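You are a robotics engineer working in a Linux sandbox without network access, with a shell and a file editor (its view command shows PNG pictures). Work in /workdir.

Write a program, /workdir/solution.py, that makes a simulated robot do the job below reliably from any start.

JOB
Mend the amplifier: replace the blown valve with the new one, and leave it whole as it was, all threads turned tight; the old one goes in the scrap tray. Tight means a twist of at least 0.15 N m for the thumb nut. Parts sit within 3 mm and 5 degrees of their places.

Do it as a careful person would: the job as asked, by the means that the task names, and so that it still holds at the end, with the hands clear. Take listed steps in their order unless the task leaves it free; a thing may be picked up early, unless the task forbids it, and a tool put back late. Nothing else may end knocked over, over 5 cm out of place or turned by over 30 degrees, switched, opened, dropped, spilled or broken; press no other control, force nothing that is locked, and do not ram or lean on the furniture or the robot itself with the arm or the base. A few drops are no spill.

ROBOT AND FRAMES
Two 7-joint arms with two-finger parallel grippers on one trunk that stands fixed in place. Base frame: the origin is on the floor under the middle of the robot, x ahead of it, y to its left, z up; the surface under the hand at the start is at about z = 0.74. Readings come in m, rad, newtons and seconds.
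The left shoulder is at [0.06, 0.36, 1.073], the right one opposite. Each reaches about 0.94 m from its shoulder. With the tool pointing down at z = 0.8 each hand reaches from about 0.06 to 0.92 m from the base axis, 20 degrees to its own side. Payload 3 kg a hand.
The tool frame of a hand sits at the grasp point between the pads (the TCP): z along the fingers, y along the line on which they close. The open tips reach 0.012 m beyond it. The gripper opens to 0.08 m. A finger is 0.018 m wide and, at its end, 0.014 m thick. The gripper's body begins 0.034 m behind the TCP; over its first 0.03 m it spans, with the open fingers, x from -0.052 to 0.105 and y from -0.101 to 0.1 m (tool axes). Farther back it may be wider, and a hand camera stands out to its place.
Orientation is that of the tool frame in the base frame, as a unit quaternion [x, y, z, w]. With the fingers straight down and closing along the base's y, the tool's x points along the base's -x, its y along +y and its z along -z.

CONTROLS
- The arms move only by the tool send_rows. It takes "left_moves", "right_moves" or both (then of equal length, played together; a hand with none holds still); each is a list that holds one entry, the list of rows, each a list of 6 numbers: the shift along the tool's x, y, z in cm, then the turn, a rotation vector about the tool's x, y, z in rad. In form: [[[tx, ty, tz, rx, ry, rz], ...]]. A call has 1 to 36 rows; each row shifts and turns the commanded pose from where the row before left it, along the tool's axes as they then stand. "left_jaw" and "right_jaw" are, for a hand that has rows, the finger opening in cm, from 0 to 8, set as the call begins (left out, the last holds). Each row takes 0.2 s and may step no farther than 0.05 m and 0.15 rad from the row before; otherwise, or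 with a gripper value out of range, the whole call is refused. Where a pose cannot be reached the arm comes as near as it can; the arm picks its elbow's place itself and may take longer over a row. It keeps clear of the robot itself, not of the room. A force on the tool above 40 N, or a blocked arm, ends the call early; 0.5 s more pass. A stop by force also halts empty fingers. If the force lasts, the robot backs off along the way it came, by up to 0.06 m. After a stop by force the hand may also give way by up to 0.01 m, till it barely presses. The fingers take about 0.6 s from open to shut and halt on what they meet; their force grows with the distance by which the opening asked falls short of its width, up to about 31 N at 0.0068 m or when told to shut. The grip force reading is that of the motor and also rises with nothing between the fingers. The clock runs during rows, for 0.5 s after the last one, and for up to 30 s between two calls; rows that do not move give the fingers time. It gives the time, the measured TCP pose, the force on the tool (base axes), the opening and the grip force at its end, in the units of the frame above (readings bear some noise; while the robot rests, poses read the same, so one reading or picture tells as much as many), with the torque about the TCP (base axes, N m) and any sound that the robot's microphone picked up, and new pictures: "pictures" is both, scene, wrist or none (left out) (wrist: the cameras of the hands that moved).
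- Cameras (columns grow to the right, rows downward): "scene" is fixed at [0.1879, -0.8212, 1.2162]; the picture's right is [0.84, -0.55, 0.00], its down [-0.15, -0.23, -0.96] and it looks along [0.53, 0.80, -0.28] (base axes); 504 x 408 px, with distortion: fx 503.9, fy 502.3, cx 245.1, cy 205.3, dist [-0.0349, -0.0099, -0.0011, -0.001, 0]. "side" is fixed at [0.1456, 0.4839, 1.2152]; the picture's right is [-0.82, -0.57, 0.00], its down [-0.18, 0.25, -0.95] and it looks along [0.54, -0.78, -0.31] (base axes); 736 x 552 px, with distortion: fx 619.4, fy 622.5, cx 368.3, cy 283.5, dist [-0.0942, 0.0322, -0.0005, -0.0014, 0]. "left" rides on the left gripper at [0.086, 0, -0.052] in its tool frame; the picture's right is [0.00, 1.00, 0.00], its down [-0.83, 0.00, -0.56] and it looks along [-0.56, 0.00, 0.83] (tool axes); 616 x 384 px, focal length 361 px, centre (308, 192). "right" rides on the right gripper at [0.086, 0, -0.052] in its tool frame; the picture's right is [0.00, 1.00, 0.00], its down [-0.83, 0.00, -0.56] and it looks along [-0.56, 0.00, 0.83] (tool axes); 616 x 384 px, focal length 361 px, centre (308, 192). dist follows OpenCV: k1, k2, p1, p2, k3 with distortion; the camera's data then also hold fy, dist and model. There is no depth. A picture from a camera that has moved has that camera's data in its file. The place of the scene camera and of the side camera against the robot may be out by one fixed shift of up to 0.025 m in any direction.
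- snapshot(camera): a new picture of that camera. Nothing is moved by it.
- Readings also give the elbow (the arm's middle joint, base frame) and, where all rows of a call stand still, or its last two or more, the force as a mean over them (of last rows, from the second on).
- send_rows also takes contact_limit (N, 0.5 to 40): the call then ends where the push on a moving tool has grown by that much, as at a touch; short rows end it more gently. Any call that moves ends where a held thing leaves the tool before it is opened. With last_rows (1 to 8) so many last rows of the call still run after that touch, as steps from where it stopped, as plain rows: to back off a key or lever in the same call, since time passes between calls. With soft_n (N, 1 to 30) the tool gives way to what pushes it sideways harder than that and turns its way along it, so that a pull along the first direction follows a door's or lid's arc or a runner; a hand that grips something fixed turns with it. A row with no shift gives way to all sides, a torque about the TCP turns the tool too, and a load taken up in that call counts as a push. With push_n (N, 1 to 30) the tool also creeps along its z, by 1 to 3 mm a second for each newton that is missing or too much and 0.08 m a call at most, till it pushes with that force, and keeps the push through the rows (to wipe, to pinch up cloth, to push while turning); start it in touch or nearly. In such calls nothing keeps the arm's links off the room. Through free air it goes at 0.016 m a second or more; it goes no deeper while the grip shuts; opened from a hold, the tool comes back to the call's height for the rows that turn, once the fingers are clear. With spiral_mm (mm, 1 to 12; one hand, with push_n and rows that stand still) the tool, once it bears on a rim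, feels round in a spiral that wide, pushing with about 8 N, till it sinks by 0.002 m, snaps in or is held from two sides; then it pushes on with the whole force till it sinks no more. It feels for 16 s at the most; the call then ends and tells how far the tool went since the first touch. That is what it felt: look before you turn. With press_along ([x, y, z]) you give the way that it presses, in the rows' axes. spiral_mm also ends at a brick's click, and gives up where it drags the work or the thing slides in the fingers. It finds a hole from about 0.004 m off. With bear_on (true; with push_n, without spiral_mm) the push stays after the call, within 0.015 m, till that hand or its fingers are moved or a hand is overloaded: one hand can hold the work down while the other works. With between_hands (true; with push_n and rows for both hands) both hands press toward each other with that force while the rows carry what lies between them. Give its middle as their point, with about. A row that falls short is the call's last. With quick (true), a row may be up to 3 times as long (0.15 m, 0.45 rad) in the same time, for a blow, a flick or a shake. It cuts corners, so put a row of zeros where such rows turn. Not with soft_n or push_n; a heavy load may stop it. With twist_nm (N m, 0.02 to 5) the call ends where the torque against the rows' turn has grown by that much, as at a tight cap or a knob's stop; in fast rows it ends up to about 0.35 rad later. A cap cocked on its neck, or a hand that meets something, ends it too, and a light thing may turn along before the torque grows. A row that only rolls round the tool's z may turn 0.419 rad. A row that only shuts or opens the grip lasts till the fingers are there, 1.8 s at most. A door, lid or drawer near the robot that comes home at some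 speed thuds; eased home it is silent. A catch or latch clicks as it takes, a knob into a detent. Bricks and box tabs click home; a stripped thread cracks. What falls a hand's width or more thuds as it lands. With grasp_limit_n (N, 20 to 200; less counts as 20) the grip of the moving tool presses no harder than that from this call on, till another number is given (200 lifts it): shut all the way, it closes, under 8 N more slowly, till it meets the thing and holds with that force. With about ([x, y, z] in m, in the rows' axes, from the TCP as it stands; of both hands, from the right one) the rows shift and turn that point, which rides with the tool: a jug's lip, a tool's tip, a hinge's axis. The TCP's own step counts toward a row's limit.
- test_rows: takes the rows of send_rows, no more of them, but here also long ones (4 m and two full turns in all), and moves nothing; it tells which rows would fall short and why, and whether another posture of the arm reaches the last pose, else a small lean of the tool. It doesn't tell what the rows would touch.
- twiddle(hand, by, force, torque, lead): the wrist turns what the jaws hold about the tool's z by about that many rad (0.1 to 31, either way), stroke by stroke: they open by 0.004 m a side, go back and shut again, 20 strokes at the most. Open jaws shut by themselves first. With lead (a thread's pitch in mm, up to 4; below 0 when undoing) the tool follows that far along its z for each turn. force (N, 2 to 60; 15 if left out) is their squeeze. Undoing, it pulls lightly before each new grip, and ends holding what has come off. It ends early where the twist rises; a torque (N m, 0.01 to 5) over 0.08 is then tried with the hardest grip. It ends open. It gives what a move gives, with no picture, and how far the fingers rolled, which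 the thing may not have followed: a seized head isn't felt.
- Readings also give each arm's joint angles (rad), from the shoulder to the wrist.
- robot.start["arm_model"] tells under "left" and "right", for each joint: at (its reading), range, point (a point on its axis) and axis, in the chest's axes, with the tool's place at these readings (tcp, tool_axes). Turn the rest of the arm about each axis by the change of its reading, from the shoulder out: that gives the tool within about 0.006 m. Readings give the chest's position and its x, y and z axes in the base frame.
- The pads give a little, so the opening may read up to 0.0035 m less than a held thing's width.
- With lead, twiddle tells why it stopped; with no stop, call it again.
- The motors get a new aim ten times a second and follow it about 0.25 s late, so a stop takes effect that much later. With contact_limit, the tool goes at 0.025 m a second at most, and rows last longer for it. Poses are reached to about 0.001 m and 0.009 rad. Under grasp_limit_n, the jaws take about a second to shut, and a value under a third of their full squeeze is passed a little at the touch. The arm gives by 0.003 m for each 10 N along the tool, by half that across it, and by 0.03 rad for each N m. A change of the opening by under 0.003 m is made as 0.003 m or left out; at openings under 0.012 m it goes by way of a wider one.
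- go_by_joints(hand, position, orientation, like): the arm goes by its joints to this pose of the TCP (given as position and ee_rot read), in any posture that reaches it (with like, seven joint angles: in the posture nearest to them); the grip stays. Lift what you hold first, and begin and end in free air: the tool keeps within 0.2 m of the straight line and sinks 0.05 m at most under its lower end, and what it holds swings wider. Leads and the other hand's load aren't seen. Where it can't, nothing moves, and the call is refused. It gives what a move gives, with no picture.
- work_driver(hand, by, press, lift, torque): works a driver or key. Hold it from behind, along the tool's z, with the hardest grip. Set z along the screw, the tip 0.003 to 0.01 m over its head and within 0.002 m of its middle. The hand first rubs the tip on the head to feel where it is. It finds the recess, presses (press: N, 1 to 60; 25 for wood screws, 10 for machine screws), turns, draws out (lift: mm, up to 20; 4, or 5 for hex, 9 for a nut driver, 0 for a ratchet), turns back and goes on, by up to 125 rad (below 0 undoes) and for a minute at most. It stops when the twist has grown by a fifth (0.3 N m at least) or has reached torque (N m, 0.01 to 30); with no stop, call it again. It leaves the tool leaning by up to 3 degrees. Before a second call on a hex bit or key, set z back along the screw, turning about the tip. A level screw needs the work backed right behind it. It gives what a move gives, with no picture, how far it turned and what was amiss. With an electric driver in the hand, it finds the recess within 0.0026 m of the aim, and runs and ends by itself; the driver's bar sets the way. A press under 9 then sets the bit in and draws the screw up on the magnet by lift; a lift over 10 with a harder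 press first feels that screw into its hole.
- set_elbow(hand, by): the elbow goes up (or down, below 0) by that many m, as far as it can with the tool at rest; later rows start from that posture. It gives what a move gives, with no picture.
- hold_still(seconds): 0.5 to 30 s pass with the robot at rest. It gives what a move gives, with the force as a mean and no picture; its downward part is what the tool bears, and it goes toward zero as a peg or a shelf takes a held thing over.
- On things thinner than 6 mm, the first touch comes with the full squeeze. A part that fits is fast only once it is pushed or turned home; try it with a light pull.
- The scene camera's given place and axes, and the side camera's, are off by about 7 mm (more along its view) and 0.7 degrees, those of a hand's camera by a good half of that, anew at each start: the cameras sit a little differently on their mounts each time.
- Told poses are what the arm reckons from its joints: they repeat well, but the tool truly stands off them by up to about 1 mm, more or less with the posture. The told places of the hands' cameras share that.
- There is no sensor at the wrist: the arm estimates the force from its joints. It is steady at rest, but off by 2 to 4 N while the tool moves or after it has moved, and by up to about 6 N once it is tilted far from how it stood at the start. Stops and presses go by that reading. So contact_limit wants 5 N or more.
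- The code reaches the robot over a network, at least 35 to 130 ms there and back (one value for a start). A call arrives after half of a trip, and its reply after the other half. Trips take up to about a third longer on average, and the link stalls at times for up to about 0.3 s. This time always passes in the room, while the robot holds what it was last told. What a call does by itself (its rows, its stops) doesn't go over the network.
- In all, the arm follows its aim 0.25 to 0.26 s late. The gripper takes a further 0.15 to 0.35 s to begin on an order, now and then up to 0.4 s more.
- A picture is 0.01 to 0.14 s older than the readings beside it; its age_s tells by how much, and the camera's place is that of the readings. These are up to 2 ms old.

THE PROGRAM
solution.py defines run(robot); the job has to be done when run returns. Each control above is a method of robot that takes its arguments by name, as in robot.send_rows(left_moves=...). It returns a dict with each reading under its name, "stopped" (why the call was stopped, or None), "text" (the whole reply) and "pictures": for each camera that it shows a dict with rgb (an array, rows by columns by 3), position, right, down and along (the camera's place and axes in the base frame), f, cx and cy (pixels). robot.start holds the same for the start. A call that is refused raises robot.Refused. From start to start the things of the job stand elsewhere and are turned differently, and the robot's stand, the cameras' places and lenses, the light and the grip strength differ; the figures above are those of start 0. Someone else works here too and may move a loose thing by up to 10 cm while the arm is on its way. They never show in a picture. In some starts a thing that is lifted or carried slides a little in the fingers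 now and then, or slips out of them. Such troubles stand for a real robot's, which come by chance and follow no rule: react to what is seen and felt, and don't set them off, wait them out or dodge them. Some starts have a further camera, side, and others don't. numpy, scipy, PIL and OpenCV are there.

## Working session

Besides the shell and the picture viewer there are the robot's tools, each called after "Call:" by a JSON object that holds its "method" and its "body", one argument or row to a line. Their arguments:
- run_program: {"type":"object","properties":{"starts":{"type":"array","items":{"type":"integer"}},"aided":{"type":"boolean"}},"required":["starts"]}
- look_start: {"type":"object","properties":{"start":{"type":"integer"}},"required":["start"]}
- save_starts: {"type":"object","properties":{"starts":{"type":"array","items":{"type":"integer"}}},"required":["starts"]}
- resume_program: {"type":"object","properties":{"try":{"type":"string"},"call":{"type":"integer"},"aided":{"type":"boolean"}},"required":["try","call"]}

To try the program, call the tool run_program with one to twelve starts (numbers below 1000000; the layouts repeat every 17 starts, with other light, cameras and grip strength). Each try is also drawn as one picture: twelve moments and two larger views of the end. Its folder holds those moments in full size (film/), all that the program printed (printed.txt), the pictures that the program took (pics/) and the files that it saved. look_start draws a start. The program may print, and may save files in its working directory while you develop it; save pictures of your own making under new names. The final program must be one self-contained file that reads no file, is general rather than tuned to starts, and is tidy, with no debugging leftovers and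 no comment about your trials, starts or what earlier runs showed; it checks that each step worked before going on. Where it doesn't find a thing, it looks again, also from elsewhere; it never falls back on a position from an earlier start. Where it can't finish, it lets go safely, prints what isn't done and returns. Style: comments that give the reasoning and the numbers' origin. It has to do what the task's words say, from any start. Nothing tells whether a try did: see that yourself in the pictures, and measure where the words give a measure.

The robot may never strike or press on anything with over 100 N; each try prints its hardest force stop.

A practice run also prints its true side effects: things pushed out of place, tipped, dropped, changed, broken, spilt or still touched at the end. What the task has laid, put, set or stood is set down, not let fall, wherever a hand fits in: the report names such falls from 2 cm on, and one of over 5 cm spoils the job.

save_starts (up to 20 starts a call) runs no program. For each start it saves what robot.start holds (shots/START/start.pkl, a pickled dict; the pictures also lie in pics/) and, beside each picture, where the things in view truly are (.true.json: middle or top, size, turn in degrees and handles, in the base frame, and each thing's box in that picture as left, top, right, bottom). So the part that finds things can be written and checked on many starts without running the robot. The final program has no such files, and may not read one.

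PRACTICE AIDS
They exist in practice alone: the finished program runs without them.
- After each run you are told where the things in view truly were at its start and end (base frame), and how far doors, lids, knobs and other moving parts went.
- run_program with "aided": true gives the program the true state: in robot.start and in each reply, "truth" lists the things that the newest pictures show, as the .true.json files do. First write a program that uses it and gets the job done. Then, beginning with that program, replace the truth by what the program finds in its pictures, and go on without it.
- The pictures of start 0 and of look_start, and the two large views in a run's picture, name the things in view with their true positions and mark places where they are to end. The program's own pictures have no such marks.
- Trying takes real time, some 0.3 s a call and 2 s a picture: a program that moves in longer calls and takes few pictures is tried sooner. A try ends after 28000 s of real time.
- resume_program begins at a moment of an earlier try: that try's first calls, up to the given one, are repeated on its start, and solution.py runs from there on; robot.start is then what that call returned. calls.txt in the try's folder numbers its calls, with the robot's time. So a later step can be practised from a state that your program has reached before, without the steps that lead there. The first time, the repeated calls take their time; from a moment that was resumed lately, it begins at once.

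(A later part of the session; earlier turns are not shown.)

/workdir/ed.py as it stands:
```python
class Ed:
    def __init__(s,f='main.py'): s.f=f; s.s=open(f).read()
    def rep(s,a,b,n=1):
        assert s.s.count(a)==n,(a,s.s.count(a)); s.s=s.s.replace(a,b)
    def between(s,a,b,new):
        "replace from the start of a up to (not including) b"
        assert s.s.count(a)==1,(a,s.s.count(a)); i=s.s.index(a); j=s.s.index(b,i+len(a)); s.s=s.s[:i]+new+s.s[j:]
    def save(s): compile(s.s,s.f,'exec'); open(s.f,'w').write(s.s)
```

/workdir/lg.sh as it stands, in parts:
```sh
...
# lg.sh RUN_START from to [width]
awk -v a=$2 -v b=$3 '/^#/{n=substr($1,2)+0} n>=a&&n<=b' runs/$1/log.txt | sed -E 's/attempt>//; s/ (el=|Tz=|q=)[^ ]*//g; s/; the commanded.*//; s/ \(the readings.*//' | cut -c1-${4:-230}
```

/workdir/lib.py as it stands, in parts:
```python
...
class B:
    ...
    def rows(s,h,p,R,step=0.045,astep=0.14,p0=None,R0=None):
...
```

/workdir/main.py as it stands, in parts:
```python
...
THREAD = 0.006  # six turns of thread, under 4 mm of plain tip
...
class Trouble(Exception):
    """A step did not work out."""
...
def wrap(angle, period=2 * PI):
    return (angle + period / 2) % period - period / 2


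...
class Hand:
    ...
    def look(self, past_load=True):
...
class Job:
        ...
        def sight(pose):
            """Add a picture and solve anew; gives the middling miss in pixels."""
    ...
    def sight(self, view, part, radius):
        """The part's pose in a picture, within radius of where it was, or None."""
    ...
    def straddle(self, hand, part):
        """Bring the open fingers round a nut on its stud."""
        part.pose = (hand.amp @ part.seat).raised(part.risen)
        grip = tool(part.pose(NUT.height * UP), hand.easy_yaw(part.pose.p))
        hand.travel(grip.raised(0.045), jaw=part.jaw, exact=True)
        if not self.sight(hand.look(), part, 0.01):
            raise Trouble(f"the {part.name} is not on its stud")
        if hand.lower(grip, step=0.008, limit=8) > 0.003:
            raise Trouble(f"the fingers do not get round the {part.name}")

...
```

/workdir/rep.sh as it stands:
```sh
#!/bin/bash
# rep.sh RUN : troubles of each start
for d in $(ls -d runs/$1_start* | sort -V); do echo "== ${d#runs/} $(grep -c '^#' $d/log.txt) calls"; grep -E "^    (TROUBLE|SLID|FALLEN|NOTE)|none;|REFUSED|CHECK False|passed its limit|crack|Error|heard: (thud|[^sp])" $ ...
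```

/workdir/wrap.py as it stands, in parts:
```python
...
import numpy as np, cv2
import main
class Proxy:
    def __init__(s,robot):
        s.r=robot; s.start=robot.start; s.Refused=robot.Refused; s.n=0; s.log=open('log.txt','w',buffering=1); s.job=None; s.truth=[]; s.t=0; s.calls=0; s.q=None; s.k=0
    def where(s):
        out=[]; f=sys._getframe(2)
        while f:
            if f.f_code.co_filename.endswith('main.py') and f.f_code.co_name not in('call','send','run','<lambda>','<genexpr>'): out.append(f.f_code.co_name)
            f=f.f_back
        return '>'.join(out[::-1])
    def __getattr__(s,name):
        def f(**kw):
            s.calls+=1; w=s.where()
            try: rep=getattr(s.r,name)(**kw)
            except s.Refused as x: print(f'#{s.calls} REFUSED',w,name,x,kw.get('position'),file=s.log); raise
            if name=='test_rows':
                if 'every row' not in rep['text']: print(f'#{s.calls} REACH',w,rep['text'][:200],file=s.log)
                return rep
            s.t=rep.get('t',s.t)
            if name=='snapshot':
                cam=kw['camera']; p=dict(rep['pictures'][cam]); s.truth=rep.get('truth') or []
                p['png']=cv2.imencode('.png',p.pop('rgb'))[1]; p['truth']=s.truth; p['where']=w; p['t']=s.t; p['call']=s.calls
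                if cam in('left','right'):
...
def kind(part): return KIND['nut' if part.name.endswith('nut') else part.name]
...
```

```bash
cd /workdir; cat > e6.py <<'E'
from ed import Ed
e=Ed()
e.rep('''        if not self.sight(hand.look(), part, 0.01):
            raise Trouble(f"the {part.name} is not on its stud")
''','''        if not self.sight(hand.look(), part, 0.01):
            part.lost = part.risen >= THREAD  # if it only rested there, it may have fallen off
            raise Trouble(f"the {part.name} is not on its stud")
''')
e.save()
e=Ed('wrap.py')
e.rep('''            s.calls+=1; w=s.where()
            try: rep=getattr(s.r,name)(**kw)
''','''            s.calls+=1; w=s.where()
            try: rep=s.drop(name,w,kw) or getattr(s.r,name)(**kw)
''')
e.rep('''    def __getattr__(s,name):
''','''    def drop(s,name,w,kw):
        "stress test: let go of the load in mid-carry"
        if not DROP or name!='send_rows' or not('carry' in w or w.endswith('lift>move')) or s.dropped==s.k: return
        h='left' if 'left_moves' in kw else 'right'; hh=[x for x in s.job.hands if x.name==h][0]; part=hh.load; rows=kw[h+'_moves'][0]
        if not part or not part.face or len(rows)<2 or s.rng.random()>DROP*(0.4 if 'lift' in w else 1): return
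        s.dropped=s.k; k=int(s.rng.integers(0,len(rows))); go=lambda r,**o:s.r.send_rows(**{h+'_moves':[r]},**o)
        if k: go(rows[:k]); s.calls+=1
        go(rows[k:k+3],**{h+'_jaw':100*part.width+0.5}); s.calls+=1
        rep=dict(go([[0]*6],**{h+'_jaw':0})); rep['stopped']='the held thing left the tool'
        T=[t for t in rep.get('truth') or [] if t['name']==kind(part)]
        print('    DROP',part.name,rep[h+'_position'],w[-22:],[(t['centre'],t['tilt']) for t in T],file=s.log)
        return rep
    def __getattr__(s,name):
''')
e.rep("s.q=None; s.k=0\n","s.q=None; s.k=0; s.dropped=-1; s.rng=np.random.default_rng(int(1e6*abs(robot.start['left_position'][0]*robot.start['right_position'][1]))+int(time.time())%1000)\n")
e.rep("import main\n","import main\nDROP=0\n")
e.save()
E
python3 e6.py; cat > solution.py <<'E'
import sys; sys.path.insert(0,'/workdir')
import wrap
wrap.DROP=0.3
from wrap import run
E
python3 -c "import wrap"; sed -i 's/(TROUBLE|SLID/(DROP|TROUBLE|SLID/' rep.sh; cp main.py main_031.py
```

```text
(no output)
```

Call:
{"method": "run_program", "body": {
  "starts": [0,1,2,3,4,5,6,7,8,9,10,11],
  "aided": true
}}

```text
start 0: the program ran to its end; ended at 322 s after 222 calls; force stops 0; side effects: none; picture: runs/031_start0/film.png
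truly, at the start (base frame, m): valve retainer middle [0.706, -0.195, 0.884], turned -90.0 degrees; valve cage middle [0.706, -0.195, 0.864], turned -90.0 degrees; valve middle [0.706, -0.15, 0.837], turned -90.0 degrees; valve middle [0.554, -0.271, 0.794], turned -101.0 degrees; thumb nut middle [0.706, -0.195, 0.895], turned -90.0 degrees; thumb nut middle [0.706, -0.094, 0.922], turned -90.0 degrees; thumb nut middle [0.706, -0.296, 0.922], turned -90.0 degrees; blown valve middle [0.706, -0.24, 0.837], turned -90.0 degrees; scrap top [0.565, -0.108, 0.744], turned -78.0 degrees; valve holder middle [0.554, -0.271, 0.751], turned -101.0 degrees; diffuser block middle [0.591, -0.483, 0.781], turned -96.0 degrees; diffuser block middle [0.515, -0.485, 0.757], turned -90.0 degrees; scrap tray middle [0.565, -0.108, 0.757], turned -78.0 degrees; diffuser block middle [0.667, -0.483, 0.781], turned -91.0 degrees; diffuser block middle [0.515, -0.56, 0.757], turned -84.0 degrees; diffuser block middle [0.588, -0.56, 0.769], turned -87.0 degrees
truly, at the end (base frame, m): valve retainer middle [0.706, -0.195, 0.884], turned -90.0 degrees; valve cage middle [0.706, -0.195, 0.864], turned -90.0 degrees; valve middle [0.706, -0.15, 0.837], turned -90.0 degrees; valve middle [0.554, -0.271, 0.794], turned -101.0 degrees; thumb nut middle [0.706, -0.195, 0.895], turned -90.0 degrees; thumb nut middle [0.706, -0.094, 0.922], turned -90.0 degrees; thumb nut middle [0.646, -0.078, 0.747], turned -170.0 degrees; blown valve middle [0.706, -0.24, 0.837], turned -90.0 degrees; scrap top [0.565, -0.108, 0.744], turned -78.0 degrees
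Stopped: there is no room for the gripper at the right cage nut. Not done: take off the right cage nut; take off the left cage nut; take off the cage; take off the retainer's nut; take off the retainer; tell which valve is blown; lay the blown valve in the tray; see that it lies there; fit the new valve; put the retainer back; do up the retainer's nut; put the cage back; do up the right cage nut; do up the left cage nut.

start 1: the program ran to its end; ended at 1583 s after 1103 calls; force stops 0; side effects: none; picture: runs/031_start1/film.png
truly, at the start (base frame, m): valve retainer middle [0.656, 0.005, 0.884], turned -90.0 degrees; valve cage middle [0.656, 0.005, 0.864], turned -90.0 degrees; valve middle [0.656, 0.05, 0.837], turned -90.0 degrees; valve middle [0.544, -0.095, 0.794], turned -90.0 degrees; thumb nut middle [0.656, 0.005, 0.895], turned -90.0 degrees; thumb nut middle [0.656, 0.106, 0.922], turned -90.0 degrees; thumb nut middle [0.656, -0.096, 0.922], turned -90.0 degrees; blown valve middle [0.656, -0.04, 0.837], turned -90.0 degrees; scrap top [0.511, 0.093, 0.744], turned -105.0 degrees; diffuser block middle [0.693, -0.28, 0.793], turned -95.0 degrees; diffuser block middle [0.617, -0.283, 0.781], turned -91.0 degrees; diffuser block middle [0.541, -0.283, 0.781], turned -96.0 degrees; diffuser block middle [0.769, -0.28, 0.793], turned -92.0 degrees; red plug middle [0.554, 0.406, 0.746], turned 90.0 degrees; diffuser block middle [0.538, -0.36, 0.769], turned -87.0 degrees
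truly, at the end (base frame, m): valve retainer middle [0.528, -0.043, 0.744], turned -176.0 degrees; valve cage middle [0.42, 0.42, 0.814], turned -90.0 degrees; valve middle [0.656, 0.05, 0.837], turned -90.0 degrees; valve middle [0.656, -0.04, 0.837], turned -90.0 degrees; thumb nut middle [0.589, 0.291, 0.747], turned 69.0 degrees; thumb nut middle [0.66, 0.291, 0.747], turned 23.0 degrees; thumb nut middle [0.489, -0.01, 0.747], turned 44.0 degrees; blown valve middle [0.504, 0.091, 0.76], turned 106.0 degrees; scrap top [0.508, 0.094, 0.744], turned -107.0 degrees; diffuser block middle [0.465, -0.51, 0.757], turned -85.0 degrees
Stopped: could not pick up the retainer. Not done: put the retainer back; do up the retainer's nut; put the cage back; do up the right cage nut; do up the left cage nut.

start 2: the program ran to its end; ended at 893 s after 584 calls; force stops 0; side effects: none; picture: runs/031_start2/film.png
truly, at the start (base frame, m): valve retainer middle [0.706, 0.055, 0.884], turned -90.0 degrees; valve cage middle [0.706, 0.055, 0.864], turned -90.0 degrees; valve middle [0.706, 0.1, 0.837], turned -90.0 degrees; valve middle [0.577, -0.085, 0.794], turned -67.0 degrees; thumb nut middle [0.706, 0.055, 0.895], turned -90.0 degrees; thumb nut middle [0.706, 0.156, 0.922], turned -90.0 degrees; thumb nut middle [0.706, -0.046, 0.922], turned -90.0 degrees; blown valve middle [0.706, 0.01, 0.837], turned -90.0 degrees; scrap top [0.563, 0.09, 0.744], turned -117.0 degrees; diffuser block middle [0.591, -0.233, 0.781], turned -96.0 degrees; diffuser block middle [0.667, -0.233, 0.781], turned -91.0 degrees; valve holder middle [0.577, -0.085, 0.751], turned -67.0 degrees; diffuser block middle [0.515, -0.235, 0.757], turned -90.0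 degrees; diffuser block middle [0.743, -0.23, 0.793], turned -95.0 degrees; diffuser block middle [0.588, -0.31, 0.769], turned -87.0 degrees; diffuser block middle [0.515, -0.31, 0.757], turned -84.0 degrees
truly, at the end (base frame, m): valve retainer middle [0.706, 0.055, 0.884], turned -90.0 degrees; valve cage middle [0.694, 0.052, 0.872], turned -90.0 degrees; valve middle [0.706, 0.1, 0.837], turned -90.0 degrees; valve middle [0.577, -0.085, 0.794], turned -67.0 degrees; thumb nut middle [0.706, 0.055, 0.895], turned -88.0 degrees; thumb nut middle [0.529, 0.41, 0.747], turned 163.0 degrees; thumb nut middle [0.52, -0.011, 0.747], turned 158.0 degrees; blown valve middle [0.706, 0.01, 0.837], turned -90.0 degrees; scrap top [0.563, 0.09, 0.744], turned -117.0 degrees
Stopped: the cage does not come up. Not done: take off the cage; take off the retainer's nut; take off the retainer; tell which valve is blown; lay the blown valve in the tray; see that it lies there; fit the new valve; put the retainer back; do up the retainer's nut; put the cage back; do up the right cage nut; do up the left cage nut.

start 3: the program ran to its end; ended at 336 s after 230 calls; force stops 0; side effects: none; picture: runs/031_start3/film.png
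truly, at the start (base frame, m): valve retainer middle [0.756, -0.145, 0.884], turned -90.0 degrees; valve cage middle [0.756, -0.145, 0.864], turned -90.0 degrees; valve middle [0.756, -0.1, 0.837], turned -90.0 degrees; valve middle [0.611, -0.35, 0.794], turned -82.0 degrees; thumb nut middle [0.756, -0.145, 0.895], turned -90.0 degrees; thumb nut middle [0.756, -0.044, 0.922], turned -90.0 degrees; thumb nut middle [0.756, -0.246, 0.922], turned -90.0 degrees; blown valve middle [0.756, -0.19, 0.837], turned -90.0 degrees; scrap top [0.621, -0.216, 0.744], turned -20.0 degrees; red plug middle [0.654, 0.256, 0.746], turned 90.0 degrees; red plug middle [0.654, 0.294, 0.746], turned 90.0 degrees; diffuser block middle [0.641, -0.433, 0.781], turned -96.0 degrees; valve holder middle [0.611, -0.35, 0.751], turned -82.0 degrees; red patch lead middle [0.753, 0.275, 0.743]; diffuser block middle [0.565, -0.435, 0.757], turned -90.0 degrees; orange plug middle [0.654, 0.328, 0.746], turned 90.0 degrees
truly, at the end (base frame, m): 
Stopped: there is no room for the gripper at the right cage nut. Not done: take off the right cage nut; take off the left cage nut; take off the cage; take off the retainer's nut; take off the retainer; tell which valve is blown; lay the blown valve in the tray; see that it lies there; fit the new valve; put the retainer back; do up the retainer's nut; put the cage back; do up the right cage nut; do up the left cage nut.

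start 4: the program ran to its end; ended at 1389 s after 945 calls; force stops 0; side effects: none; picture: runs/031_start4/film.png
truly, at the start (base frame, m): valve retainer middle [0.706, -0.195, 0.884], turned -90.0 degrees; valve cage middle [0.706, -0.195, 0.864], turned -90.0 degrees; valve middle [0.706, -0.15, 0.837], turned -90.0 degrees; valve middle [0.589, -0.272, 0.794], turned -118.0 degrees; thumb nut middle [0.706, -0.195, 0.895], turned -90.0 degrees; thumb nut middle [0.706, -0.094, 0.922], turned -90.0 degrees; thumb nut middle [0.706, -0.296, 0.922], turned -90.0 degrees; blown valve middle [0.706, -0.24, 0.837], turned -90.0 degrees; scrap top [0.57, -0.048, 0.744], turned -100.0 degrees; diffuser block middle [0.591, -0.483, 0.781], turned -96.0 degrees
truly, at the end (base frame, m): valve retainer middle [0.706, -0.195, 0.884], turned -90.0 degrees; valve cage middle [0.707, -0.194, 0.864], turned -90.0 degrees; valve middle [0.706, -0.15, 0.837], turned -90.0 degrees; valve middle [0.706, -0.24, 0.837], turned -90.0 degrees; thumb nut middle [0.706, -0.195, 0.895], turned -125.0 degrees; thumb nut middle [0.589, 0.089, 0.747], turned 56.0 degrees; thumb nut middle [0.63, -0.232, 0.747], turned 139.0 degrees; blown valve middle [0.568, -0.049, 0.76], turned 111.0 degrees; scrap top [0.57, -0.048, 0.744], turned -100.0 degrees
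Stopped: there is no room for the gripper at the right cage nut. Not done: do up the right cage nut; do up the left cage nut.

start 5: the program ran to its end; ended at 403 s after 278 calls; force stops 0; side effects: none; picture: runs/031_start5/film.png
truly, at the start (base frame, m): valve retainer middle [0.656, 0.005, 0.884], turned -90.0 degrees; valve cage middle [0.656, 0.005, 0.864], turned -90.0 degrees; valve middle [0.656, 0.05, 0.837], turned -90.0 degrees; valve middle [0.631, -0.196, 0.794], turned -113.0 degrees; thumb nut middle [0.656, 0.005, 0.895], turned -90.0 degrees; thumb nut middle [0.656, 0.106, 0.922], turned -90.0 degrees; thumb nut middle [0.656, -0.096, 0.922], turned -90.0 degrees; blown valve middle [0.656, -0.04, 0.837], turned -90.0 degrees; scrap top [0.497, 0.06, 0.744], turned -94.0 degrees; diffuser block middle [0.541, -0.283, 0.781], turned -96.0 degrees; diffuser block middle [0.617, -0.283, 0.781], turned -91.0 degrees; diffuser block middle [0.693, -0.28, 0.793], turned -95.0 degrees; diffuser block middle [0.538, -0.36, 0.769], turned -87.0 degrees; diffuser block middle [0.465, -0.285, 0.757], turned -90.0 degrees; diffuser block middle [0.465, -0.36, 0.757], turned -84.0 degrees; diffuser block middle [0.538, -0.435, 0.757], turned -95.0 degrees
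truly, at the end (base frame, m): valve retainer middle [0.656, 0.005, 0.884], turned -90.0 degrees; valve cage middle [0.656, 0.005, 0.864], turned -90.0 degrees; valve middle [0.656, 0.05, 0.837], turned -90.0 degrees; valve middle [0.631, -0.196, 0.794], turned -113.0 degrees; thumb nut middle [0.656, 0.005, 0.895], turned -90.0 degrees; thumb nut middle [0.656, 0.106, 0.922], turned -90.0 degrees; thumb nut middle [0.578, -0.094, 0.747], turned 61.0 degrees; blown valve middle [0.656, -0.04, 0.837], turned -90.0 degrees; scrap top [0.497, 0.06, 0.744], turned -94.0 degrees; diffuser block middle [0.465, -0.51, 0.757], turned -85.0 degrees
Stopped: there is no room for the gripper at the right cage nut. Not done: take off the right cage nut; take off the left cage nut; take off the cage; take off the retainer's nut; take off the retainer; tell which valve is blown; lay the blown valve in the tray; see that it lies there; fit the new valve; put the retainer back; do up the retainer's nut; put the cage back; do up the right cage nut; do up the left cage nut.

start 6: the program ran to its end; ended at 551 s after 382 calls; force stops 0; side effects: none; picture: runs/031_start6/film.png
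truly, at the start (base frame, m): valve retainer middle [0.656, 0.005, 0.884], turned -90.0 degrees; valve cage middle [0.656, 0.005, 0.864], turned -90.0 degrees; valve middle [0.656, 0.05, 0.837], turned -90.0 degrees; valve middle [0.514, -0.093, 0.794], turned -69.0 degrees; thumb nut middle [0.656, 0.005, 0.895], turned -90.0 degrees; thumb nut middle [0.656, 0.106, 0.922], turned -90.0 degrees; thumb nut middle [0.656, -0.096, 0.922], turned -90.0 degrees; blown valve middle [0.656, -0.04, 0.837], turned -90.0 degrees; scrap top [0.498, 0.108, 0.744], turned -94.0 degrees; diffuser block middle [0.541, -0.283, 0.781], turned -96.0 degrees; diffuser block middle [0.617, -0.283, 0.781], turned -91.0 degrees; diffuser block middle [0.693, -0.28, 0.793], turned -95.0 degrees; valve holder middle [0.514, -0.093, 0.751], turned -69.0 degrees; diffuser block middle [0.465, -0.285, 0.757], turned -90.0 degrees; diffuser block middle [0.538, -0.36, 0.769], turned -87.0 degrees
truly, at the end (base frame, m): valve retainer middle [0.656, 0.005, 0.884], turned -90.0 degrees; valve cage middle [0.656, 0.005, 0.864], turned -90.0 degrees; valve middle [0.656, 0.05, 0.837], turned -90.0 degrees; valve middle [0.514, -0.093, 0.794], turned -69.0 degrees; thumb nut middle [0.656, 0.005, 0.895], turned -90.0 degrees; thumb nut middle [0.656, 0.106, 0.922], turned -90.0 degrees; thumb nut middle [0.536, -0.012, 0.747], turned -50.0 degrees; blown valve middle [0.656, -0.04, 0.837], turned -90.0 degrees; scrap top [0.498, 0.108, 0.744], turned -94.0 degrees; diffuser block middle [0.465, -0.51, 0.757], turned -85.0 degrees
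Stopped: there is no room for the gripper at the right cage nut. Not done: take off the right cage nut; take off the left cage nut; take off the cage; take off the retainer's nut; take off the retainer; tell which valve is blown; lay the blown valve in the tray; see that it lies there; fit the new valve; put the retainer back; do up the retainer's nut; put the cage back; do up the right cage nut; do up the left cage nut.

start 7: the program ran to its end; ended at 1388 s after 887 calls; force stops 0; side effects: none; picture: runs/031_start7/film.png
truly, at the start (base frame, m): valve retainer middle [0.656, -0.145, 0.884], turned -90.0 degrees; valve cage middle [0.656, -0.145, 0.864], turned -90.0 degrees; valve middle [0.656, -0.1, 0.837], turned -90.0 degrees; valve middle [0.511, -0.285, 0.794], turned -80.0 degrees; thumb nut middle [0.656, -0.145, 0.895], turned -90.0 degrees; thumb nut middle [0.656, -0.044, 0.922], turned -90.0 degrees; thumb nut middle [0.656, -0.246, 0.922], turned -90.0 degrees; blown valve middle [0.656, -0.19, 0.837], turned -90.0 degrees; scrap top [0.516, 0.008, 0.744], turned -97.0 degrees; diffuser block middle [0.541, -0.433, 0.781], turned -96.0 degrees; diffuser block middle [0.465, -0.435, 0.757], turned -90.0 degrees; scrap tray middle [0.516, 0.008, 0.757], turned -97.0 degrees; red patch lead middle [0.653, 0.275, 0.743]; diffuser block middle [0.617, -0.433, 0.781], turned -91.0 degrees; valve holder middle [0.511, -0.285, 0.751], turned -80.0 degrees; valve amplifier middle [0.693, -0.145, 0.832], turned -90.0 degrees
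truly, at the end (base frame, m): valve retainer middle [0.656, -0.146, 0.884], turned -90.0 degrees; valve cage middle [0.381, 0.27, 0.814], turned -90.0 degrees; valve middle [0.656, -0.1, 0.837], turned -90.0 degrees; valve middle [0.656, -0.19, 0.837], turned -90.0 degrees; thumb nut middle [0.597, 0.021, 0.747], turned 39.0 degrees; thumb nut middle [0.659, 0.13, 0.747], turned 16.0 degrees; thumb nut middle [0.498, -0.15, 0.747], turned 57.0 degrees; blown valve middle [0.505, 0.001, 0.76], turned 116.0 degrees; scrap top [0.516, 0.008, 0.744], turned -97.0 degrees; diffuser block middle [0.465, -0.66, 0.757], turned -85.0 degrees; diffuser block middle [0.465, -0.51, 0.757], turned -84.0 degrees
Stopped: there is no room for the gripper at the retainer's nut. Not done: do up the retainer's nut; put the cage back; do up the right cage nut; do up the left cage nut.

start 8: the program ran to its end; ended at 1021 s after 714 calls; force stops 0; side effects: none; picture: runs/031_start8/film.png
truly, at the start (base frame, m): valve retainer middle [0.706, -0.195, 0.884], turned -90.0 degrees; valve cage middle [0.706, -0.195, 0.864], turned -90.0 degrees; valve middle [0.706, -0.15, 0.837], turned -90.0 degrees; valve middle [0.521, -0.322, 0.794], turned -67.0 degrees; thumb nut middle [0.706, -0.195, 0.895], turned -90.0 degrees; thumb nut middle [0.706, -0.094, 0.922], turned -90.0 degrees; thumb nut middle [0.706, -0.296, 0.922], turned -90.0 degrees; blown valve middle [0.706, -0.24, 0.837], turned -90.0 degrees; scrap top [0.549, -0.118, 0.744], turned -73.0 degrees; diffuser block middle [0.591, -0.483, 0.781], turned -96.0 degrees; diffuser block middle [0.515, -0.485, 0.757], turned -90.0 degrees; diffuser block middle [0.515, -0.56, 0.757], turned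 -84.0 degrees; valve holder middle [0.521, -0.322, 0.751], turned -67.0 degrees; diffuser block middle [0.588, -0.56, 0.769], turned -87.0 degrees; red plug middle [0.604, 0.206, 0.746], turned 90.0 degrees; red patch lead middle [0.703, 0.225, 0.743]
truly, at the end (base frame, m): 
Stopped: there is no room for the gripper at the retainer's nut. Not done: do up the retainer's nut; put the cage back; do up the right cage nut; do up the left cage nut.

start 9: the program ran to its end; ended at 694 s after 487 calls; force stops 0; side effects: none; picture: runs/031_start9/film.png
truly, at the start (base frame, m): valve retainer middle [0.756, -0.195, 0.884], turned -90.0 degrees; valve cage middle [0.756, -0.195, 0.864], turned -90.0 degrees; valve middle [0.756, -0.15, 0.837], turned -90.0 degrees; valve middle [0.633, -0.397, 0.794], turned -98.0 degrees; thumb nut middle [0.756, -0.195, 0.895], turned -90.0 degrees; thumb nut middle [0.756, -0.094, 0.922], turned -90.0 degrees; thumb nut middle [0.756, -0.296, 0.922], turned -90.0 degrees; blown valve middle [0.756, -0.24, 0.837], turned -90.0 degrees; scrap top [0.616, -0.069, 0.744], turned -91.0 degrees; diffuser block middle [0.565, -0.485, 0.757], turned -90.0 degrees; diffuser block middle [0.641, -0.483, 0.781], turned -96.0 degrees; valve holder middle [0.633, -0.397, 0.751], turned -98.0 degrees; red plug middle [0.654, 0.206, 0.746], turned 90.0 degrees; red plug middle [0.654, 0.244, 0.746], turned 90.0 degrees; orange plug middle [0.654, 0.278, 0.746], turned 90.0 degrees; diffuser block middle [0.565, -0.56, 0.757], turned -84.0 degrees
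truly, at the end (base frame, m): valve retainer middle [0.755, -0.195, 0.884], turned -90.0 degrees; valve cage middle [0.628, 0.097, 0.773], turned -180.0 degrees; valve middle [0.755, -0.15, 0.837], turned -90.0 degrees; valve middle [0.633, -0.397, 0.794], turned -98.0 degrees; thumb nut middle [0.755, -0.195, 0.895], turned -90.0 degrees; thumb nut middle [0.6, -0.19, 0.747], turned 49.0 degrees; thumb nut middle [0.599, -0.27, 0.747], turned 75.0 degrees; blown valve middle [0.755, -0.24, 0.837], turned -90.0 degrees; scrap top [0.616, -0.069, 0.744], turned -90.0 degrees
Stopped: the cage fell and is not to be found. Not done: take off the cage; take off the retainer's nut; take off the retainer; tell which valve is blown; lay the blown valve in the tray; see that it lies there; fit the new valve; put the retainer back; do up the retainer's nut; put the cage back; do up the right cage nut; do up the left cage nut.

start 10: the program ran to its end; ended at 1578 s after 1088 calls; force stops 0; side effects: none; picture: runs/031_start10/film.png
truly, at the start (base frame, m): valve retainer middle [0.656, 0.005, 0.884], turned -90.0 degrees; valve cage middle [0.656, 0.005, 0.864], turned -90.0 degrees; valve middle [0.656, 0.05, 0.837], turned -90.0 degrees; valve middle [0.534, -0.173, 0.794], turned -89.0 degrees; thumb nut middle [0.656, 0.005, 0.895], turned -90.0 degrees; thumb nut middle [0.656, 0.106, 0.922], turned -90.0 degrees; thumb nut middle [0.656, -0.096, 0.922], turned -90.0 degrees; blown valve middle [0.656, -0.04, 0.837], turned -90.0 degrees; scrap top [0.502, -0.033, 0.744], turned -168.0 degrees; diffuser block middle [0.541, -0.283, 0.781], turned -96.0 degrees; diffuser block middle [0.617, -0.283, 0.781], turned -91.0 degrees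; diffuser block middle [0.538, -0.36, 0.769], turned -87.0 degrees; diffuser block middle [0.693, -0.28, 0.793], turned -95.0 degrees; diffuser block middle [0.465, -0.285, 0.757], turned -90.0 degrees; diffuser block middle [0.465, -0.36, 0.757], turned -84.0 degrees; valve holder middle [0.534, -0.173, 0.751], turned -89.0 degrees
truly, at the end (base frame, m): valve retainer middle [0.656, 0.006, 0.884], turned -90.0 degrees; valve cage middle [0.661, 0.31, 0.814], turned 0.0 degrees; valve middle [0.656, 0.05, 0.837], turned -90.0 degrees; valve middle [0.656, -0.04, 0.837], turned -90.0 degrees; thumb nut middle [0.321, 0.526, 0.747], turned 79.0 degrees; thumb nut middle [0.44, 0.38, 0.747], turned 57.0 degrees; thumb nut middle [0.498, 0.101, 0.747], turned -5.0 degrees; blown valve middle [0.504, -0.029, 0.76], turned 44.0 degrees; scrap top [0.502, -0.033, 0.744], turned -168.0 degrees; orange plug middle [0.554, 0.478, 0.746], turned 90.0 degrees; red plug middle [0.554, 0.444, 0.746], turned 90.0 degrees; orange plug middle [0.554, 0.516, 0.746], turned 90.0 degrees; red plug middle [0.554, 0.406, 0.746], turned 90.0 degrees; green plug middle [0.554, 0.549, 0.746], turned 90.0 degrees; diffuser block middle [0.465, -0.51, 0.757], turned -85.0 degrees
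Stopped: the retainer's nut fell and is not to be found. Not done: do up the retainer's nut; put the cage back; do up the right cage nut; do up the left cage nut.

start 11: the program ran to its end; ended at 1084 s after 717 calls; force stops 0; side effects: none; picture: runs/031_start11/film.png
truly, at the start (base frame, m): valve retainer middle [0.656, -0.195, 0.884], turned -90.0 degrees; valve cage middle [0.656, -0.195, 0.864], turned -90.0 degrees; valve middle [0.656, -0.15, 0.837], turned -90.0 degrees; valve middle [0.494, -0.334, 0.794], turned -93.0 degrees; thumb nut middle [0.656, -0.195, 0.895], turned -90.0 degrees; thumb nut middle [0.656, -0.094, 0.922], turned -90.0 degrees; thumb nut middle [0.656, -0.296, 0.922], turned -90.0 degrees; blown valve middle [0.656, -0.24, 0.837], turned -90.0 degrees; scrap top [0.498, -0.041, 0.744], turned -82.0 degrees; diffuser block middle [0.541, -0.483, 0.781], turned -96.0 degrees; red patch lead middle [0.653, 0.225, 0.743]; diffuser block middle [0.617, -0.483, 0.781], turned -91.0 degrees; diffuser block middle [0.693, -0.48, 0.793], turned -95.0 degrees; red plug middle [0.554, 0.206, 0.746], turned 90.0 degrees; red plug middle [0.554, 0.244, 0.746], turned 90.0 degrees; valve holder middle [0.494, -0.334, 0.751], turned -93.0 degrees
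truly, at the end (base frame, m): valve retainer middle [0.656, -0.195, 0.884], turned -90.0 degrees; valve cage middle [0.293, 0.297, 0.773], turned -73.0 degrees; valve middle [0.656, -0.15, 0.837], turned -90.0 degrees; valve middle [0.494, -0.334, 0.794], turned -93.0 degrees; thumb nut middle [0.656, -0.195, 0.895], turned -90.0 degrees; thumb nut middle [0.661, 0.09, 0.747], turned 45.0 degrees; thumb nut middle [0.59, 0.089, 0.747], turned 34.0 degrees; blown valve middle [0.656, -0.24, 0.837], turned -90.0 degrees; scrap top [0.498, -0.041, 0.744], turned -82.0 degrees; diffuser block middle [0.465, -0.56, 0.757], turned -84.0 degrees; diffuser block middle [0.465, -0.71, 0.757], turned -85.0 degrees; diffuser block middle [0.465, -0.485, 0.757], turned -90.0 degrees
Stopped: the cage fell and is not to be found. Not done: take off the cage; take off the retainer's nut; take off the retainer; tell which valve is blown; lay the blown valve in the tray; see that it lies there; fit the new valve; put the retainer back; do up the retainer's nut; put the cage back; do up the right cage nut; do up the left cage nut.
```

```bash
cd /workdir; for d in $(ls -d runs/031_start* | sort -V); do echo "== ${d#runs/}"; grep -E "^    (DROP|TROUBLE|FALLEN)|Error|crack" $d/log.txt | grep -v -E "slipped out|out of reach" | sed -E 's/ yaw \S+ tilt \S+ ERR/ ERR/; s/ yaw \S+ truetilt/ tt/; s/>carry>travel//; s/\(\[0\.[0-9]+, -?0\.[0-9]+, 0\.(895|922)\], 0\),? ?//g' | uniq -c | cut -c6-190 | head -22; done
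```

```text
== 031_start0
 1     TROUBLE there is no room for the cage
 1     DROP right cage nut [0.6344, -0.0389, 0.9739] down>move [([0.646, -0.078, 0.747], 0)]
 1     FALLEN right cage nut at [0.6446, -0.0774, 0.747] ERR [-1.4, 0.6, 0.0] tt 0
 5     TROUBLE there is no room for the gripper at the right cage nut
== 031_start1
 1     DROP left cage nut [0.6562, 0.1059, 0.9736] down>move [([0.656, 0.106, 0.928], 0), ([0.489, -0.011, 0.747], 0)]
 1     FALLEN left cage nut at [0.6563, 0.1063, 0.9282] ERR [0.3, 0.3, 0.2] tt 0
 1     DROP retainer's nut [0.6564, 0.0054, 0.9738] carry>travel>rise>move [([0.656, 0.005, 0.901], 0), ([0.66, 0.291, 0.747], 0), ([0.489, -0.011, 0.747], 0)]
 1     FALLEN retainer's nut at [0.6563, 0.005, 0.9007] ERR [0.3, -0.0, -0.3] tt 0
 1     FALLEN retainer at [0.6566, 0.0048, 0.884] ERR [0.6, -0.2, 0.0] tt 0
 1     DROP retainer [0.6561, 0.0048, 0.9723] seat>move [([0.528, -0.043, 0.744], 0)]
 1     FALLEN retainer at [0.5292, -0.0437, 0.744] ERR [1.2, -0.7, 0.0] tt 0
 1     TROUBLE could not pick up the retainer
 1     FALLEN retainer at [0.529, -0.0434, 0.744] ERR [1.0, -0.4, 0.0] tt 0
 1     TROUBLE could not pick up the retainer
 1     FALLEN retainer at [0.5288, -0.0434, 0.744] ERR [0.8, -0.4, 0.0] tt 0
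 1     TROUBLE could not pick up the retainer
 1     FALLEN retainer at [0.529, -0.0435, 0.744] ERR [1.0, -0.5, 0.0] tt 0
 1     TROUBLE could not pick up the retainer
 1     FALLEN retainer at [0.5291, -0.0435, 0.744] ERR [1.1, -0.5, 0.0] tt 0
 1     TROUBLE could not pick up the retainer
== 031_start2
 1     DROP right cage nut [0.6315, -0.0328, 0.9742] down>move []
 1     FALLEN right cage nut at [0.68, -0.044, 0.922] ERR [-0.0, -1.0, 0.0] tt 0
 1     DROP left cage nut [0.5286, 0.4094, 0.7842] own>lower [([0.528, 0.41, 0.747], 0), ([0.52, -0.011, 0.747], 0)]
 1     FALLEN left cage nut at [0.5276, 0.41, 0.747] ERR [-0.4, 0.0, 0.0] tt 0
 1     DROP cage [0.706, 0.098, 1.1003] down>move [([0.706, 0.055, 0.962], 0)]
 1     FALLEN cage at [0.6886, 0.0556, 0.9026] ERR [-17.4, 0.6, -59.4] tt 0
 1     TROUBLE could not pick up the cage
 1     FALLEN cage at [0.6745, 0.0857, 0.8799] ERR [-19.5, 38.7, 7.9] tt 17
 4     TROUBLE the cage does not come up
== 031_start3
 3     TROUBLE there is no room for the cage
 1     DROP right cage nut [0.5997, -0.09, 0.9736] down>move []
 1     FALLEN right cage nut at [0.6838, 0.0276, 0.7425] yaw -112.8 tilt 0.0
 5     TROUBLE there is no room for the gripper at the right cage nut
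== 031_start4
 1     DROP right cage nut [0.5396, -0.1501, 0.8883] own>lower [([0.54, -0.151, 0.747], 0)]
 1     FALLEN right cage nut at [0.5401, -0.15, 0.747] ERR [0.1, 1.0, 0.0] tt 0
 1     FALLEN left cage nut at [0.7066, -0.0931, 0.9278] ERR [0.6, 0.9, -0.2] tt 0
 1     DROP retainer's nut [0.6894, -0.1567, 0.9734] down>move [([0.706, -0.195, 0.901], 0), ([0.589, 0.089, 0.747], 0), ([0.54, -0.15, 0.747], 0)]
 1     FALLEN retainer's nut at [0.7068, -0.194, 0.9007] ERR [0.8, 1.0, -0.3] tt 0
 1     DROP retainer's nut [0.7076, -0.1929, 0.9278] eat>lower [([0.706, -0.195, 0.901], 0), ([0.589, 0.089, 0.747], 0), ([0.54, -0.15, 0.747], 0)]
 1     FALLEN retainer's nut at [0.7065, -0.1939, 0.9007] ERR [0.5, 1.1, -0.3] tt 0
 1     DROP right cage nut [0.6726, -0.2661, 0.9745] seat>move [([0.589, 0.089, 0.747], 0), ([0.63, -0.232, 0.747], 0)]
 1     FALLEN right cage nut at [0.6307, -0.2311, 0.747] ERR [0.7, 0.9, 0.0] tt 0
 5     TROUBLE there is no room for the gripper at the right cage nut
== 031_start5
 1     TROUBLE there is no room for the cage
 1     DROP right cage nut [0.5383, -0.0996, 0.9733] down>move [([0.578, -0.094, 0.747], 0)]
 1     FALLEN right cage nut at [0.5762, -0.0948, 0.747] ERR [-1.8, -0.8, 0.0] tt 0
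 5     TROUBLE there is no room for the gripper at the right cage nut
== 031_start6
 1     DROP right cage nut [0.657, -0.0119, 0.9737] down>move [([0.641, -0.056, 0.922], 180)]
 1     FALLEN right cage nut at [0.6411, -0.0561, 0.922] ERR [0.1, -0.1, 0.0] tt 180
 1     TROUBLE the right cage nut lay upside down
 4     TROUBLE there is no room for the gripper at the right cage nut
== 031_start7
 1     DROP left cage nut [0.6598, 0.1301, 0.8793] own>lower [([0.659, 0.13, 0.747], 0), ([0.498, -0.15, 0.747], 0)]
 1     FALLEN left cage nut at [0.6591, 0.1302, 0.747] ERR [0.1, 0.2, 0.0] tt 0
 1     DROP cage [0.3801, 0.2711, 1.0537] own>lower [([0.379, 0.315, 0.814], 0)]
 1     FALLEN cage at [0.3813, 0.3147, 0.8145] ERR [2.3, -0.3, 0.5] tt 0
 1     DROP retainer's nut [0.6552, -0.1461, 0.9738] carry>travel>rise>move [([0.656, -0.145, 0.901], 0), ([0.659, 0.13, 0.747], 0), ([0.498, -0.15, 0.747], 0)]
 1     FALLEN retainer's nut at [0.6552, -0.1469, 0.9009] ERR [-0.8, -1.9, -0.1] tt 0
 1     DROP retainer [0.6555, -0.1453, 0.973] carry>travel>rise>move [([0.656, -0.145, 0.884], 0)]
 1     FALLEN retainer at [0.6556, -0.1464, 0.884] ERR [-0.4, -1.4, 0.0] tt 0
 1     DROP retainer [0.6569, -0.147, 0.9176] eat>lower [([0.655, -0.145, 0.884], 1)]
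 1     FALLEN retainer at [0.6549, -0.1466, 0.884] ERR [-0.1, -1.6, 0.0] tt 1
 1     DROP retainer's nut [0.6141, -0.0287, 0.9749] seat>move [([0.597, 0.021, 0.747], 0), ([0.659, 0.13, 0.747], 0), ([0.498, -0.15, 0.747], 0)]
 1     FALLEN retainer's nut at [0.5968, 0.0192, 0.747] ERR [-0.2, -1.8, 0.0] tt 0
 5     TROUBLE there is no room for the gripper at the retainer's nut
== 031_start8
 1     TROUBLE there is no room for the cage
 1     DROP right cage nut [0.5683, 0.0003, 0.9746] down>move [([0.575, -0.016, 0.747], 0)]
 1     FALLEN right cage nut at [0.5744, -0.0162, 0.747] ERR [-0.6, -0.2, 0.0] tt 0
 1     DROP retainer's nut [0.7045, -0.1963, 0.9743] seat>move []
 1     FALLEN retainer's nut at [0.7255, -0.3829, 0.747] yaw -30.8 tilt 0.0
 5     TROUBLE there is no room for the gripper at the retainer's nut
== 031_start9
 3     TROUBLE there is no room for the cage
 1     DROP cage [0.603, 0.057, 1.0996] down>move [([0.628, 0.097, 0.773], 90)]
 1     FALLEN cage at [0.6479, 0.0291, 0.8423] ERR [19.9, -67.9, 69.3] tt 90
 1     TROUBLE could not pick up the cage
 1     FALLEN cage at [0.5751, 0.0372, 0.8185] ERR [-52.9, -59.8, 45.5] tt 90
 1     TROUBLE could not pick up the cage
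 1     FALLEN cage at [0.6143, 0.0381, 0.8185] ERR [-13.7, -58.9, 45.5] tt 90
 1     TROUBLE could not pick up the cage
 1     FALLEN cage at [0.6168, 0.0392, 0.8145] ERR [-11.2, -57.8, 41.5] tt 90
 1     TROUBLE could not pick up the cage
 1     TROUBLE the cage fell and is not to be found
== 031_start10
 1     DROP right cage nut [0.6308, -0.0625, 0.9741] down>move [([0.656, -0.096, 0.928], 0)]
 1     FALLEN right cage nut at [0.6571, -0.0953, 0.9282] ERR [1.1, 0.7, 0.2] tt 0
 1     DROP left cage nut [0.4397, 0.3795, 0.9736] down>move [([0.482, 0.326, 0.747], 0), ([0.498, 0.101, 0.747], 0)]
 1     FALLEN left cage nut at [0.4816, 0.327, 0.747] ERR [-0.4, 1.0, 0.0] tt 0
 1     DROP cage [0.6603, 0.3096, 1.0998] down>move [([0.742, 0.328, 0.814], 0)]
 1     FALLEN cage at [0.7432, 0.324, 0.8145] ERR [1.2, -4.0, 0.5] tt 0
 1     DROP retainer's nut [0.4094, 0.4302, 0.784] own>lower [([0.41, 0.43, 0.747], 0), ([0.44, 0.38, 0.747], 0), ([0.498, 0.101, 0.747], 0)]
 1     FALLEN retainer's nut at [0.4099, 0.4309, 0.747] ERR [-0.1, 0.9, 0.0] tt 0
 1     DROP retainer [0.656, 0.0057, 0.9728] carry>travel>rise>move [([0.656, 0.005, 0.884], 0)]
 1     FALLEN retainer at [0.6564, 0.005, 0.884] ERR [0.4, -0.0, 0.0] tt 0
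 1     FALLEN retainer's nut at [0.3166, 0.5229, 0.747] ERR [-0.4, -0.1, 0.0] tt 180
 1     DROP retainer's nut [0.3165, 0.5231, 0.9471] carry>travel>rise>move [([0.321, 0.526, 0.747], 180), ([0.44, 0.38, 0.747], 0), ([0.498, 0.101, 0.747], 0)]
 1     TROUBLE something is in the way at [0.254 0.472 0.946]
 1     FALLEN retainer's nut at [0.3242, 0.5259, 0.738] ERR [3.2, -0.1, -9.0] tt 180
 1     TROUBLE the retainer's nut is not to be found
 3     TROUBLE the retainer's nut fell and is not to be found
== 031_start11
 1     TROUBLE there is no room for the retainer
 1     DROP right cage nut [0.5904, 0.0895, 0.9129] own>lower [([0.59, 0.09, 0.747], 0)]
 1     FALLEN right cage nut at [0.5884, 0.0911, 0.747] ERR [-1.6, 1.1, 0.0] tt 0
 1     DROP left cage nut [0.6598, 0.0902, 0.784] own>lower [([0.659, 0.089, 0.747], 0), ([0.59, 0.089, 0.747], 0)]
 1     FALLEN left cage nut at [0.658, 0.0902, 0.747] ERR [-1.0, 1.2, 0.0] tt 0
 1     DROP cage [0.3695, 0.2299, 1.0991] down>move [([0.293, 0.297, 0.773], 90)]
 1     FALLEN cage at [0.3777, 0.0601, 0.8359] ERR [84.7, -236.9, 62.9] tt 90
 1     TROUBLE could not pick up the cage
 1     TROUBLE the cage fell and is not to be found
 1     FALLEN cage at [0.3139, -0.1679, 0.8421] ERR [20.9, -464.9, 69.1] tt 90
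 1     TROUBLE could not pick up the cage
 1     FALLEN cage at [0.3604, -0.3906, 0.8222] ERR [67.4, -687.6, 49.2] tt 90
 1     TROUBLE could not pick up the cage
 1     TROUBLE the cage fell and is not to be found
```

```bash
cd /workdir; n=$(grep -n "lay upside down" runs/031_start6/log.txt | cut -d: -f1); awk -v n=$n 'NR>n-75 && NR<n+45' runs/031_start6/log.txt | grep -v -E ">move |swing|REACH" | sed -E 's/attempt>//; s/ (el=|Tz=|q=|q7=|g=)[^ ]*//g; s/; the commanded.*//' | cut -c1-200 | head -50; echo; n=$(grep -n -m1 "could not pick up" runs/031_start1/log.txt | cut -d: -f1); awk -v n=$n 'NR>n-24 && NR<=n' runs/031_start1/log.txt | grep -v -E ">move |swing|REACH" | sed -E 's/attempt>//; s/ (el=|Tz=|q=|q7=|g=)[^ ]*//g; s/; the commanded.*//' | cut -c1-200
```

```text
#207 t=326 PIC p036_left_views-watch.pkl
#210 t=331 PIC p037_left_views-watch.pkl
#214 t=335 PIC p038_left_views-watch.pkl
#217 t=339 PIC p039_left_views-watch.pkl
    FALLEN right cage nut at [0.6411, -0.0561, 0.922] yaw -38.2 tilt 0.0 ERR [0.1, -0.1, 0.0] yaw -31.2 truetilt 180
#221 t=342 PIC p040_left_views-watch.pkl
    SIGHT right cage nut at [0.6414, -0.0534, 0.922] yaw -0.0 tilt 0.0 ERR [0.4, 2.6, 0.0] yaw 7.0 truetilt 180
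#225 t=346 PIC p041_left_take-fetch.pkl
    SIGHT right cage nut at [0.641, -0.0555, 0.922] yaw -0.0 tilt 0.0 ERR [0.0, 0.5, 0.0] yaw 7.0 truetilt 180 UPTURNED
#229 t=351 l put_aside>take>fetch>close_on>lower contact_limit=8 p=[0.6414, -0.055, 0.9289] yaw=-2.094 F=[-1.2, -0.1, 1.4] o=0.044 
#230 t=352 l put_aside>take>fetch>close_on>grip jaw=0 p=[0.6413, -0.0554, 0.929] yaw=-2.094 F=[-0.6, 0.6, 1.0] o=0.0238 
#231 t=352 PIC p042_left_lift-note_hold.pkl
    HOLD right cage nut at [0.6412, -0.0556, 0.923] yaw 0.0 tilt 0.0 ERR [0.2, 0.4, 1.0] yaw 7.0 truetilt 180 sup0 0.42
#232 t=355 l put_aside>take>fetch>lift  p=[0.6415, -0.0549, 0.9429] yaw=-2.094 F=[-0.3, -0.5, -1.0] o=0.0238 
    SPOT right cage nut [0.47, 0.01, 0.74] -0.0
#250 t=376 PIC p043_left_turn_over-check_hold.pkl
    CHECK True right cage nut at [0.5072, -0.0071, 1.0904] yaw 90.4 tilt 89.9 ERR [-0.8, 0.9, 0.4] yaw 0.4 truetilt 90 sup0 0.42 slid [0.0, -0.7, 0.9] [-0.2, -0.5, 0.0]
#255 t=382 r put_aside>take>turn_over contact_limit=8 p=[0.5075, -0.0145, 1.0909] yaw=1.571 F=[-0.2, 0.7, 0.0] o=0.044 
#256 t=383 r put_aside>take>turn_over>grip jaw=0 p=[0.5073, -0.0145, 1.0909] yaw=1.571 F=[0.5, 0.5, 0.2] o=0.0238 
#257 t=384 l put_aside>take>turn_over>grip jaw=4.4 p=[0.5069, -0.0003, 1.0897] yaw=2.356 F=[-0.7, 0.6, -2.8] o=0.0437 
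#258 t=384 PIC p044_right_turn_over-note_hold.pkl
    HOLD right cage nut at [0.5072, -0.008, 1.0907] yaw 90.0 tilt 90.0 ERR [0.2, 0.0, 0.7] yaw 0.0 truetilt 90 sup0 0.98
#272 t=409 r put_aside>take>turn_over>set_down>carry>travel>lower contact_limit=10 p=[0.469, 0.0099, 0.7834] yaw=1.043 F=[-0.6, 0.9, 0.1] o=0.0238 
#274 t=409 PIC p045_right_set_down-check_hold.pkl
    CHECK True right cage nut at [0.4692, 0.0096, 0.7772] yaw 59.7 tilt 0.8 ERR [0.2, 0.6, 0.2] yaw 22.7 truetilt 0 sup0 0.98 slid [0.2, -0.3, 0.1] [-0.1, -0.8, 0.0]
#276 t=414 r put_aside>take>turn_over>set_down>lower contact_limit=6 p=[0.4699, 0.01, 0.7535] yaw=1.047 F=[-0.3, 0.7, 1.7] o=0.0238 stopped in row 12 (right hand): touch
#277 t=415 r put_aside>take>turn_over>set_down>release>grip jaw=4.4 p=[0.4699, 0.01, 0.7535] yaw=1.047 F=[-0.3, 0.7, 1.6] o=0.044 
#280 t=416 PIC p046_right_turn_over-set_down.pkl
    SIGHT right cage nut at [0.4688, 0.0093, 0.747] yaw -0.0 tilt 0.0 ERR [-0.2, 0.3, 0.0] yaw -38.0 truetilt 0
    TROUBLE the right cage nut lay upside down
#281 t=418 r back_off>grip jaw=5.9 p=[0.469, 0.0101, 0.7978] yaw=1.047 F=[0.1, 1.3, 1.2] o=0.0588 
#282 t=419 r back_off  p=[0.4694, 0.01, 0.8479] yaw=1.047 F=[0.7, 2.1, 0.5] o=0.0588 
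#288 t=425 PIC p047_right_views-watch.pkl
#293 t=430 PIC p048_right_views-watch.pkl
    PANEL ([-0.7, 0.1, 0.0], -0.08, 0.9, 0.91)
#299 t=440 PIC p049_left_views-watch.pkl
    SIGHT right cage nut at [0.4693, 0.0087, 0.747] yaw -0.0 tilt 0.0 ERR [0.3, -0.3, 0.0] yaw -38.0 truetilt 0
#303 t=452 l put_aside>take>fetch>travel>lower contact_limit=10 p=[0.4686, 0.009, 0.7929] yaw=-2.093 F=[0.2, -0.8, 1.0] o=0.0437 
#305 t=453 PIC p050_left_take-fetch.pkl
    SIGHT right cage nut at [0.4691, 0.0085, 0.747] yaw -0.0 tilt 0.0 ERR [0.1, -0.5, 0.0] yaw -38.0 truetilt 0
#310 t=458 l put_aside>take>fetch>close_on>lower contact_limit=8 p=[0.4689, 0.0085, 0.7536] yaw=-2.090 F=[-0.5, -0.3, 0.3] o=0.0437 
#311 t=460 l put_aside>take>fetch>close_on>grip jaw=0 p=[0.4687, 0.0087, 0.7533] yaw=-2.096 F=[-1.0, -0.4, 0.3] o=0.0238 
#312 t=461 l put_aside>take>fetch>grip_across>release>grip jaw=4.4 p=[0.4688, 0.0087, 0.7534] yaw=-2.096 F=[-1.0, -0.4, 0.3] o=0.044 
#319 t=476 l put_aside>take>fetch>grip_across>travel>lower contact_limit=10 p=[0.4681, 0.009, 0.7936] yaw=-0.524 F=[-1.1, 0.0, 0.9] o=0.044 
#323 t=481 l put_aside>take>fetch>grip_across>close_on>lower contact_limit=8 p=[0.4692, 0.0086, 0.7539] yaw=-0.524 F=[-1.7, 0.0, 2.3] o=0.044 
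#324 t=483 l put_aside>take>fetch>grip_across>close_on>grip jaw=0 p=[0.4692, 0.009, 0.7539] yaw=-0.524 F=[-0.3, -1.0, -0.3] o=0.0 

#723 t=1110 PIC p099_left_views-watch.pkl
    SIGHT retainer at [0.5285, -0.043, 0.744] yaw -86.0 tilt 0.0 ERR [0.5, -0.0, 0.0] yaw 0.0 truetilt 0
#727 t=1122 l put_back>take>fetch>travel>lower contact_limit=10 p=[0.5286, -0.0422, 0.788] yaw=0.066 F=[1.0, -1.0, 0.2] o=0.054 
#729 t=1123 PIC p100_left_take-fetch.pkl
    SIGHT retainer at [0.5286, -0.0431, 0.744] yaw -85.9 tilt 0.0 ERR [0.6, -0.1, 0.0] yaw 0.1 truetilt 0
#734 t=1128 l put_back>take>fetch>close_on>lower contact_limit=8 p=[0.5283, -0.0434, 0.7746] yaw=0.074 F=[0.1, 0.8, 0.7] o=0.054 stopped in row 3 (left hand): touch
#735 t=1129 l put_back>take>fetch>close_on>lower  p=[0.5286, -0.0432, 0.7767] yaw=0.074 F=[-0.6, 0.0, 0.5] o=0.054 
#736 t=1130 l put_back>take>fetch>close_on>lower contact_limit=8 p=[0.5281, -0.0431, 0.7745] yaw=0.074 F=[-0.2, -0.1, 1.3] o=0.054 stopped in row 2 (left hand): touch
#737 t=1130 l put_back>take>fetch>close_on>lower  p=[0.5285, -0.0425, 0.7759] yaw=0.074 F=[-0.7, 0.9, 0.0] o=0.054 
#738 t=1131 l put_back>take>fetch>close_on>grip jaw=5.4 p=[0.5285, -0.0426, 0.7759] yaw=0.074 F=[-0.7, 0.9, 0.0] o=0.054 
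    TROUBLE could not pick up the retainer
```

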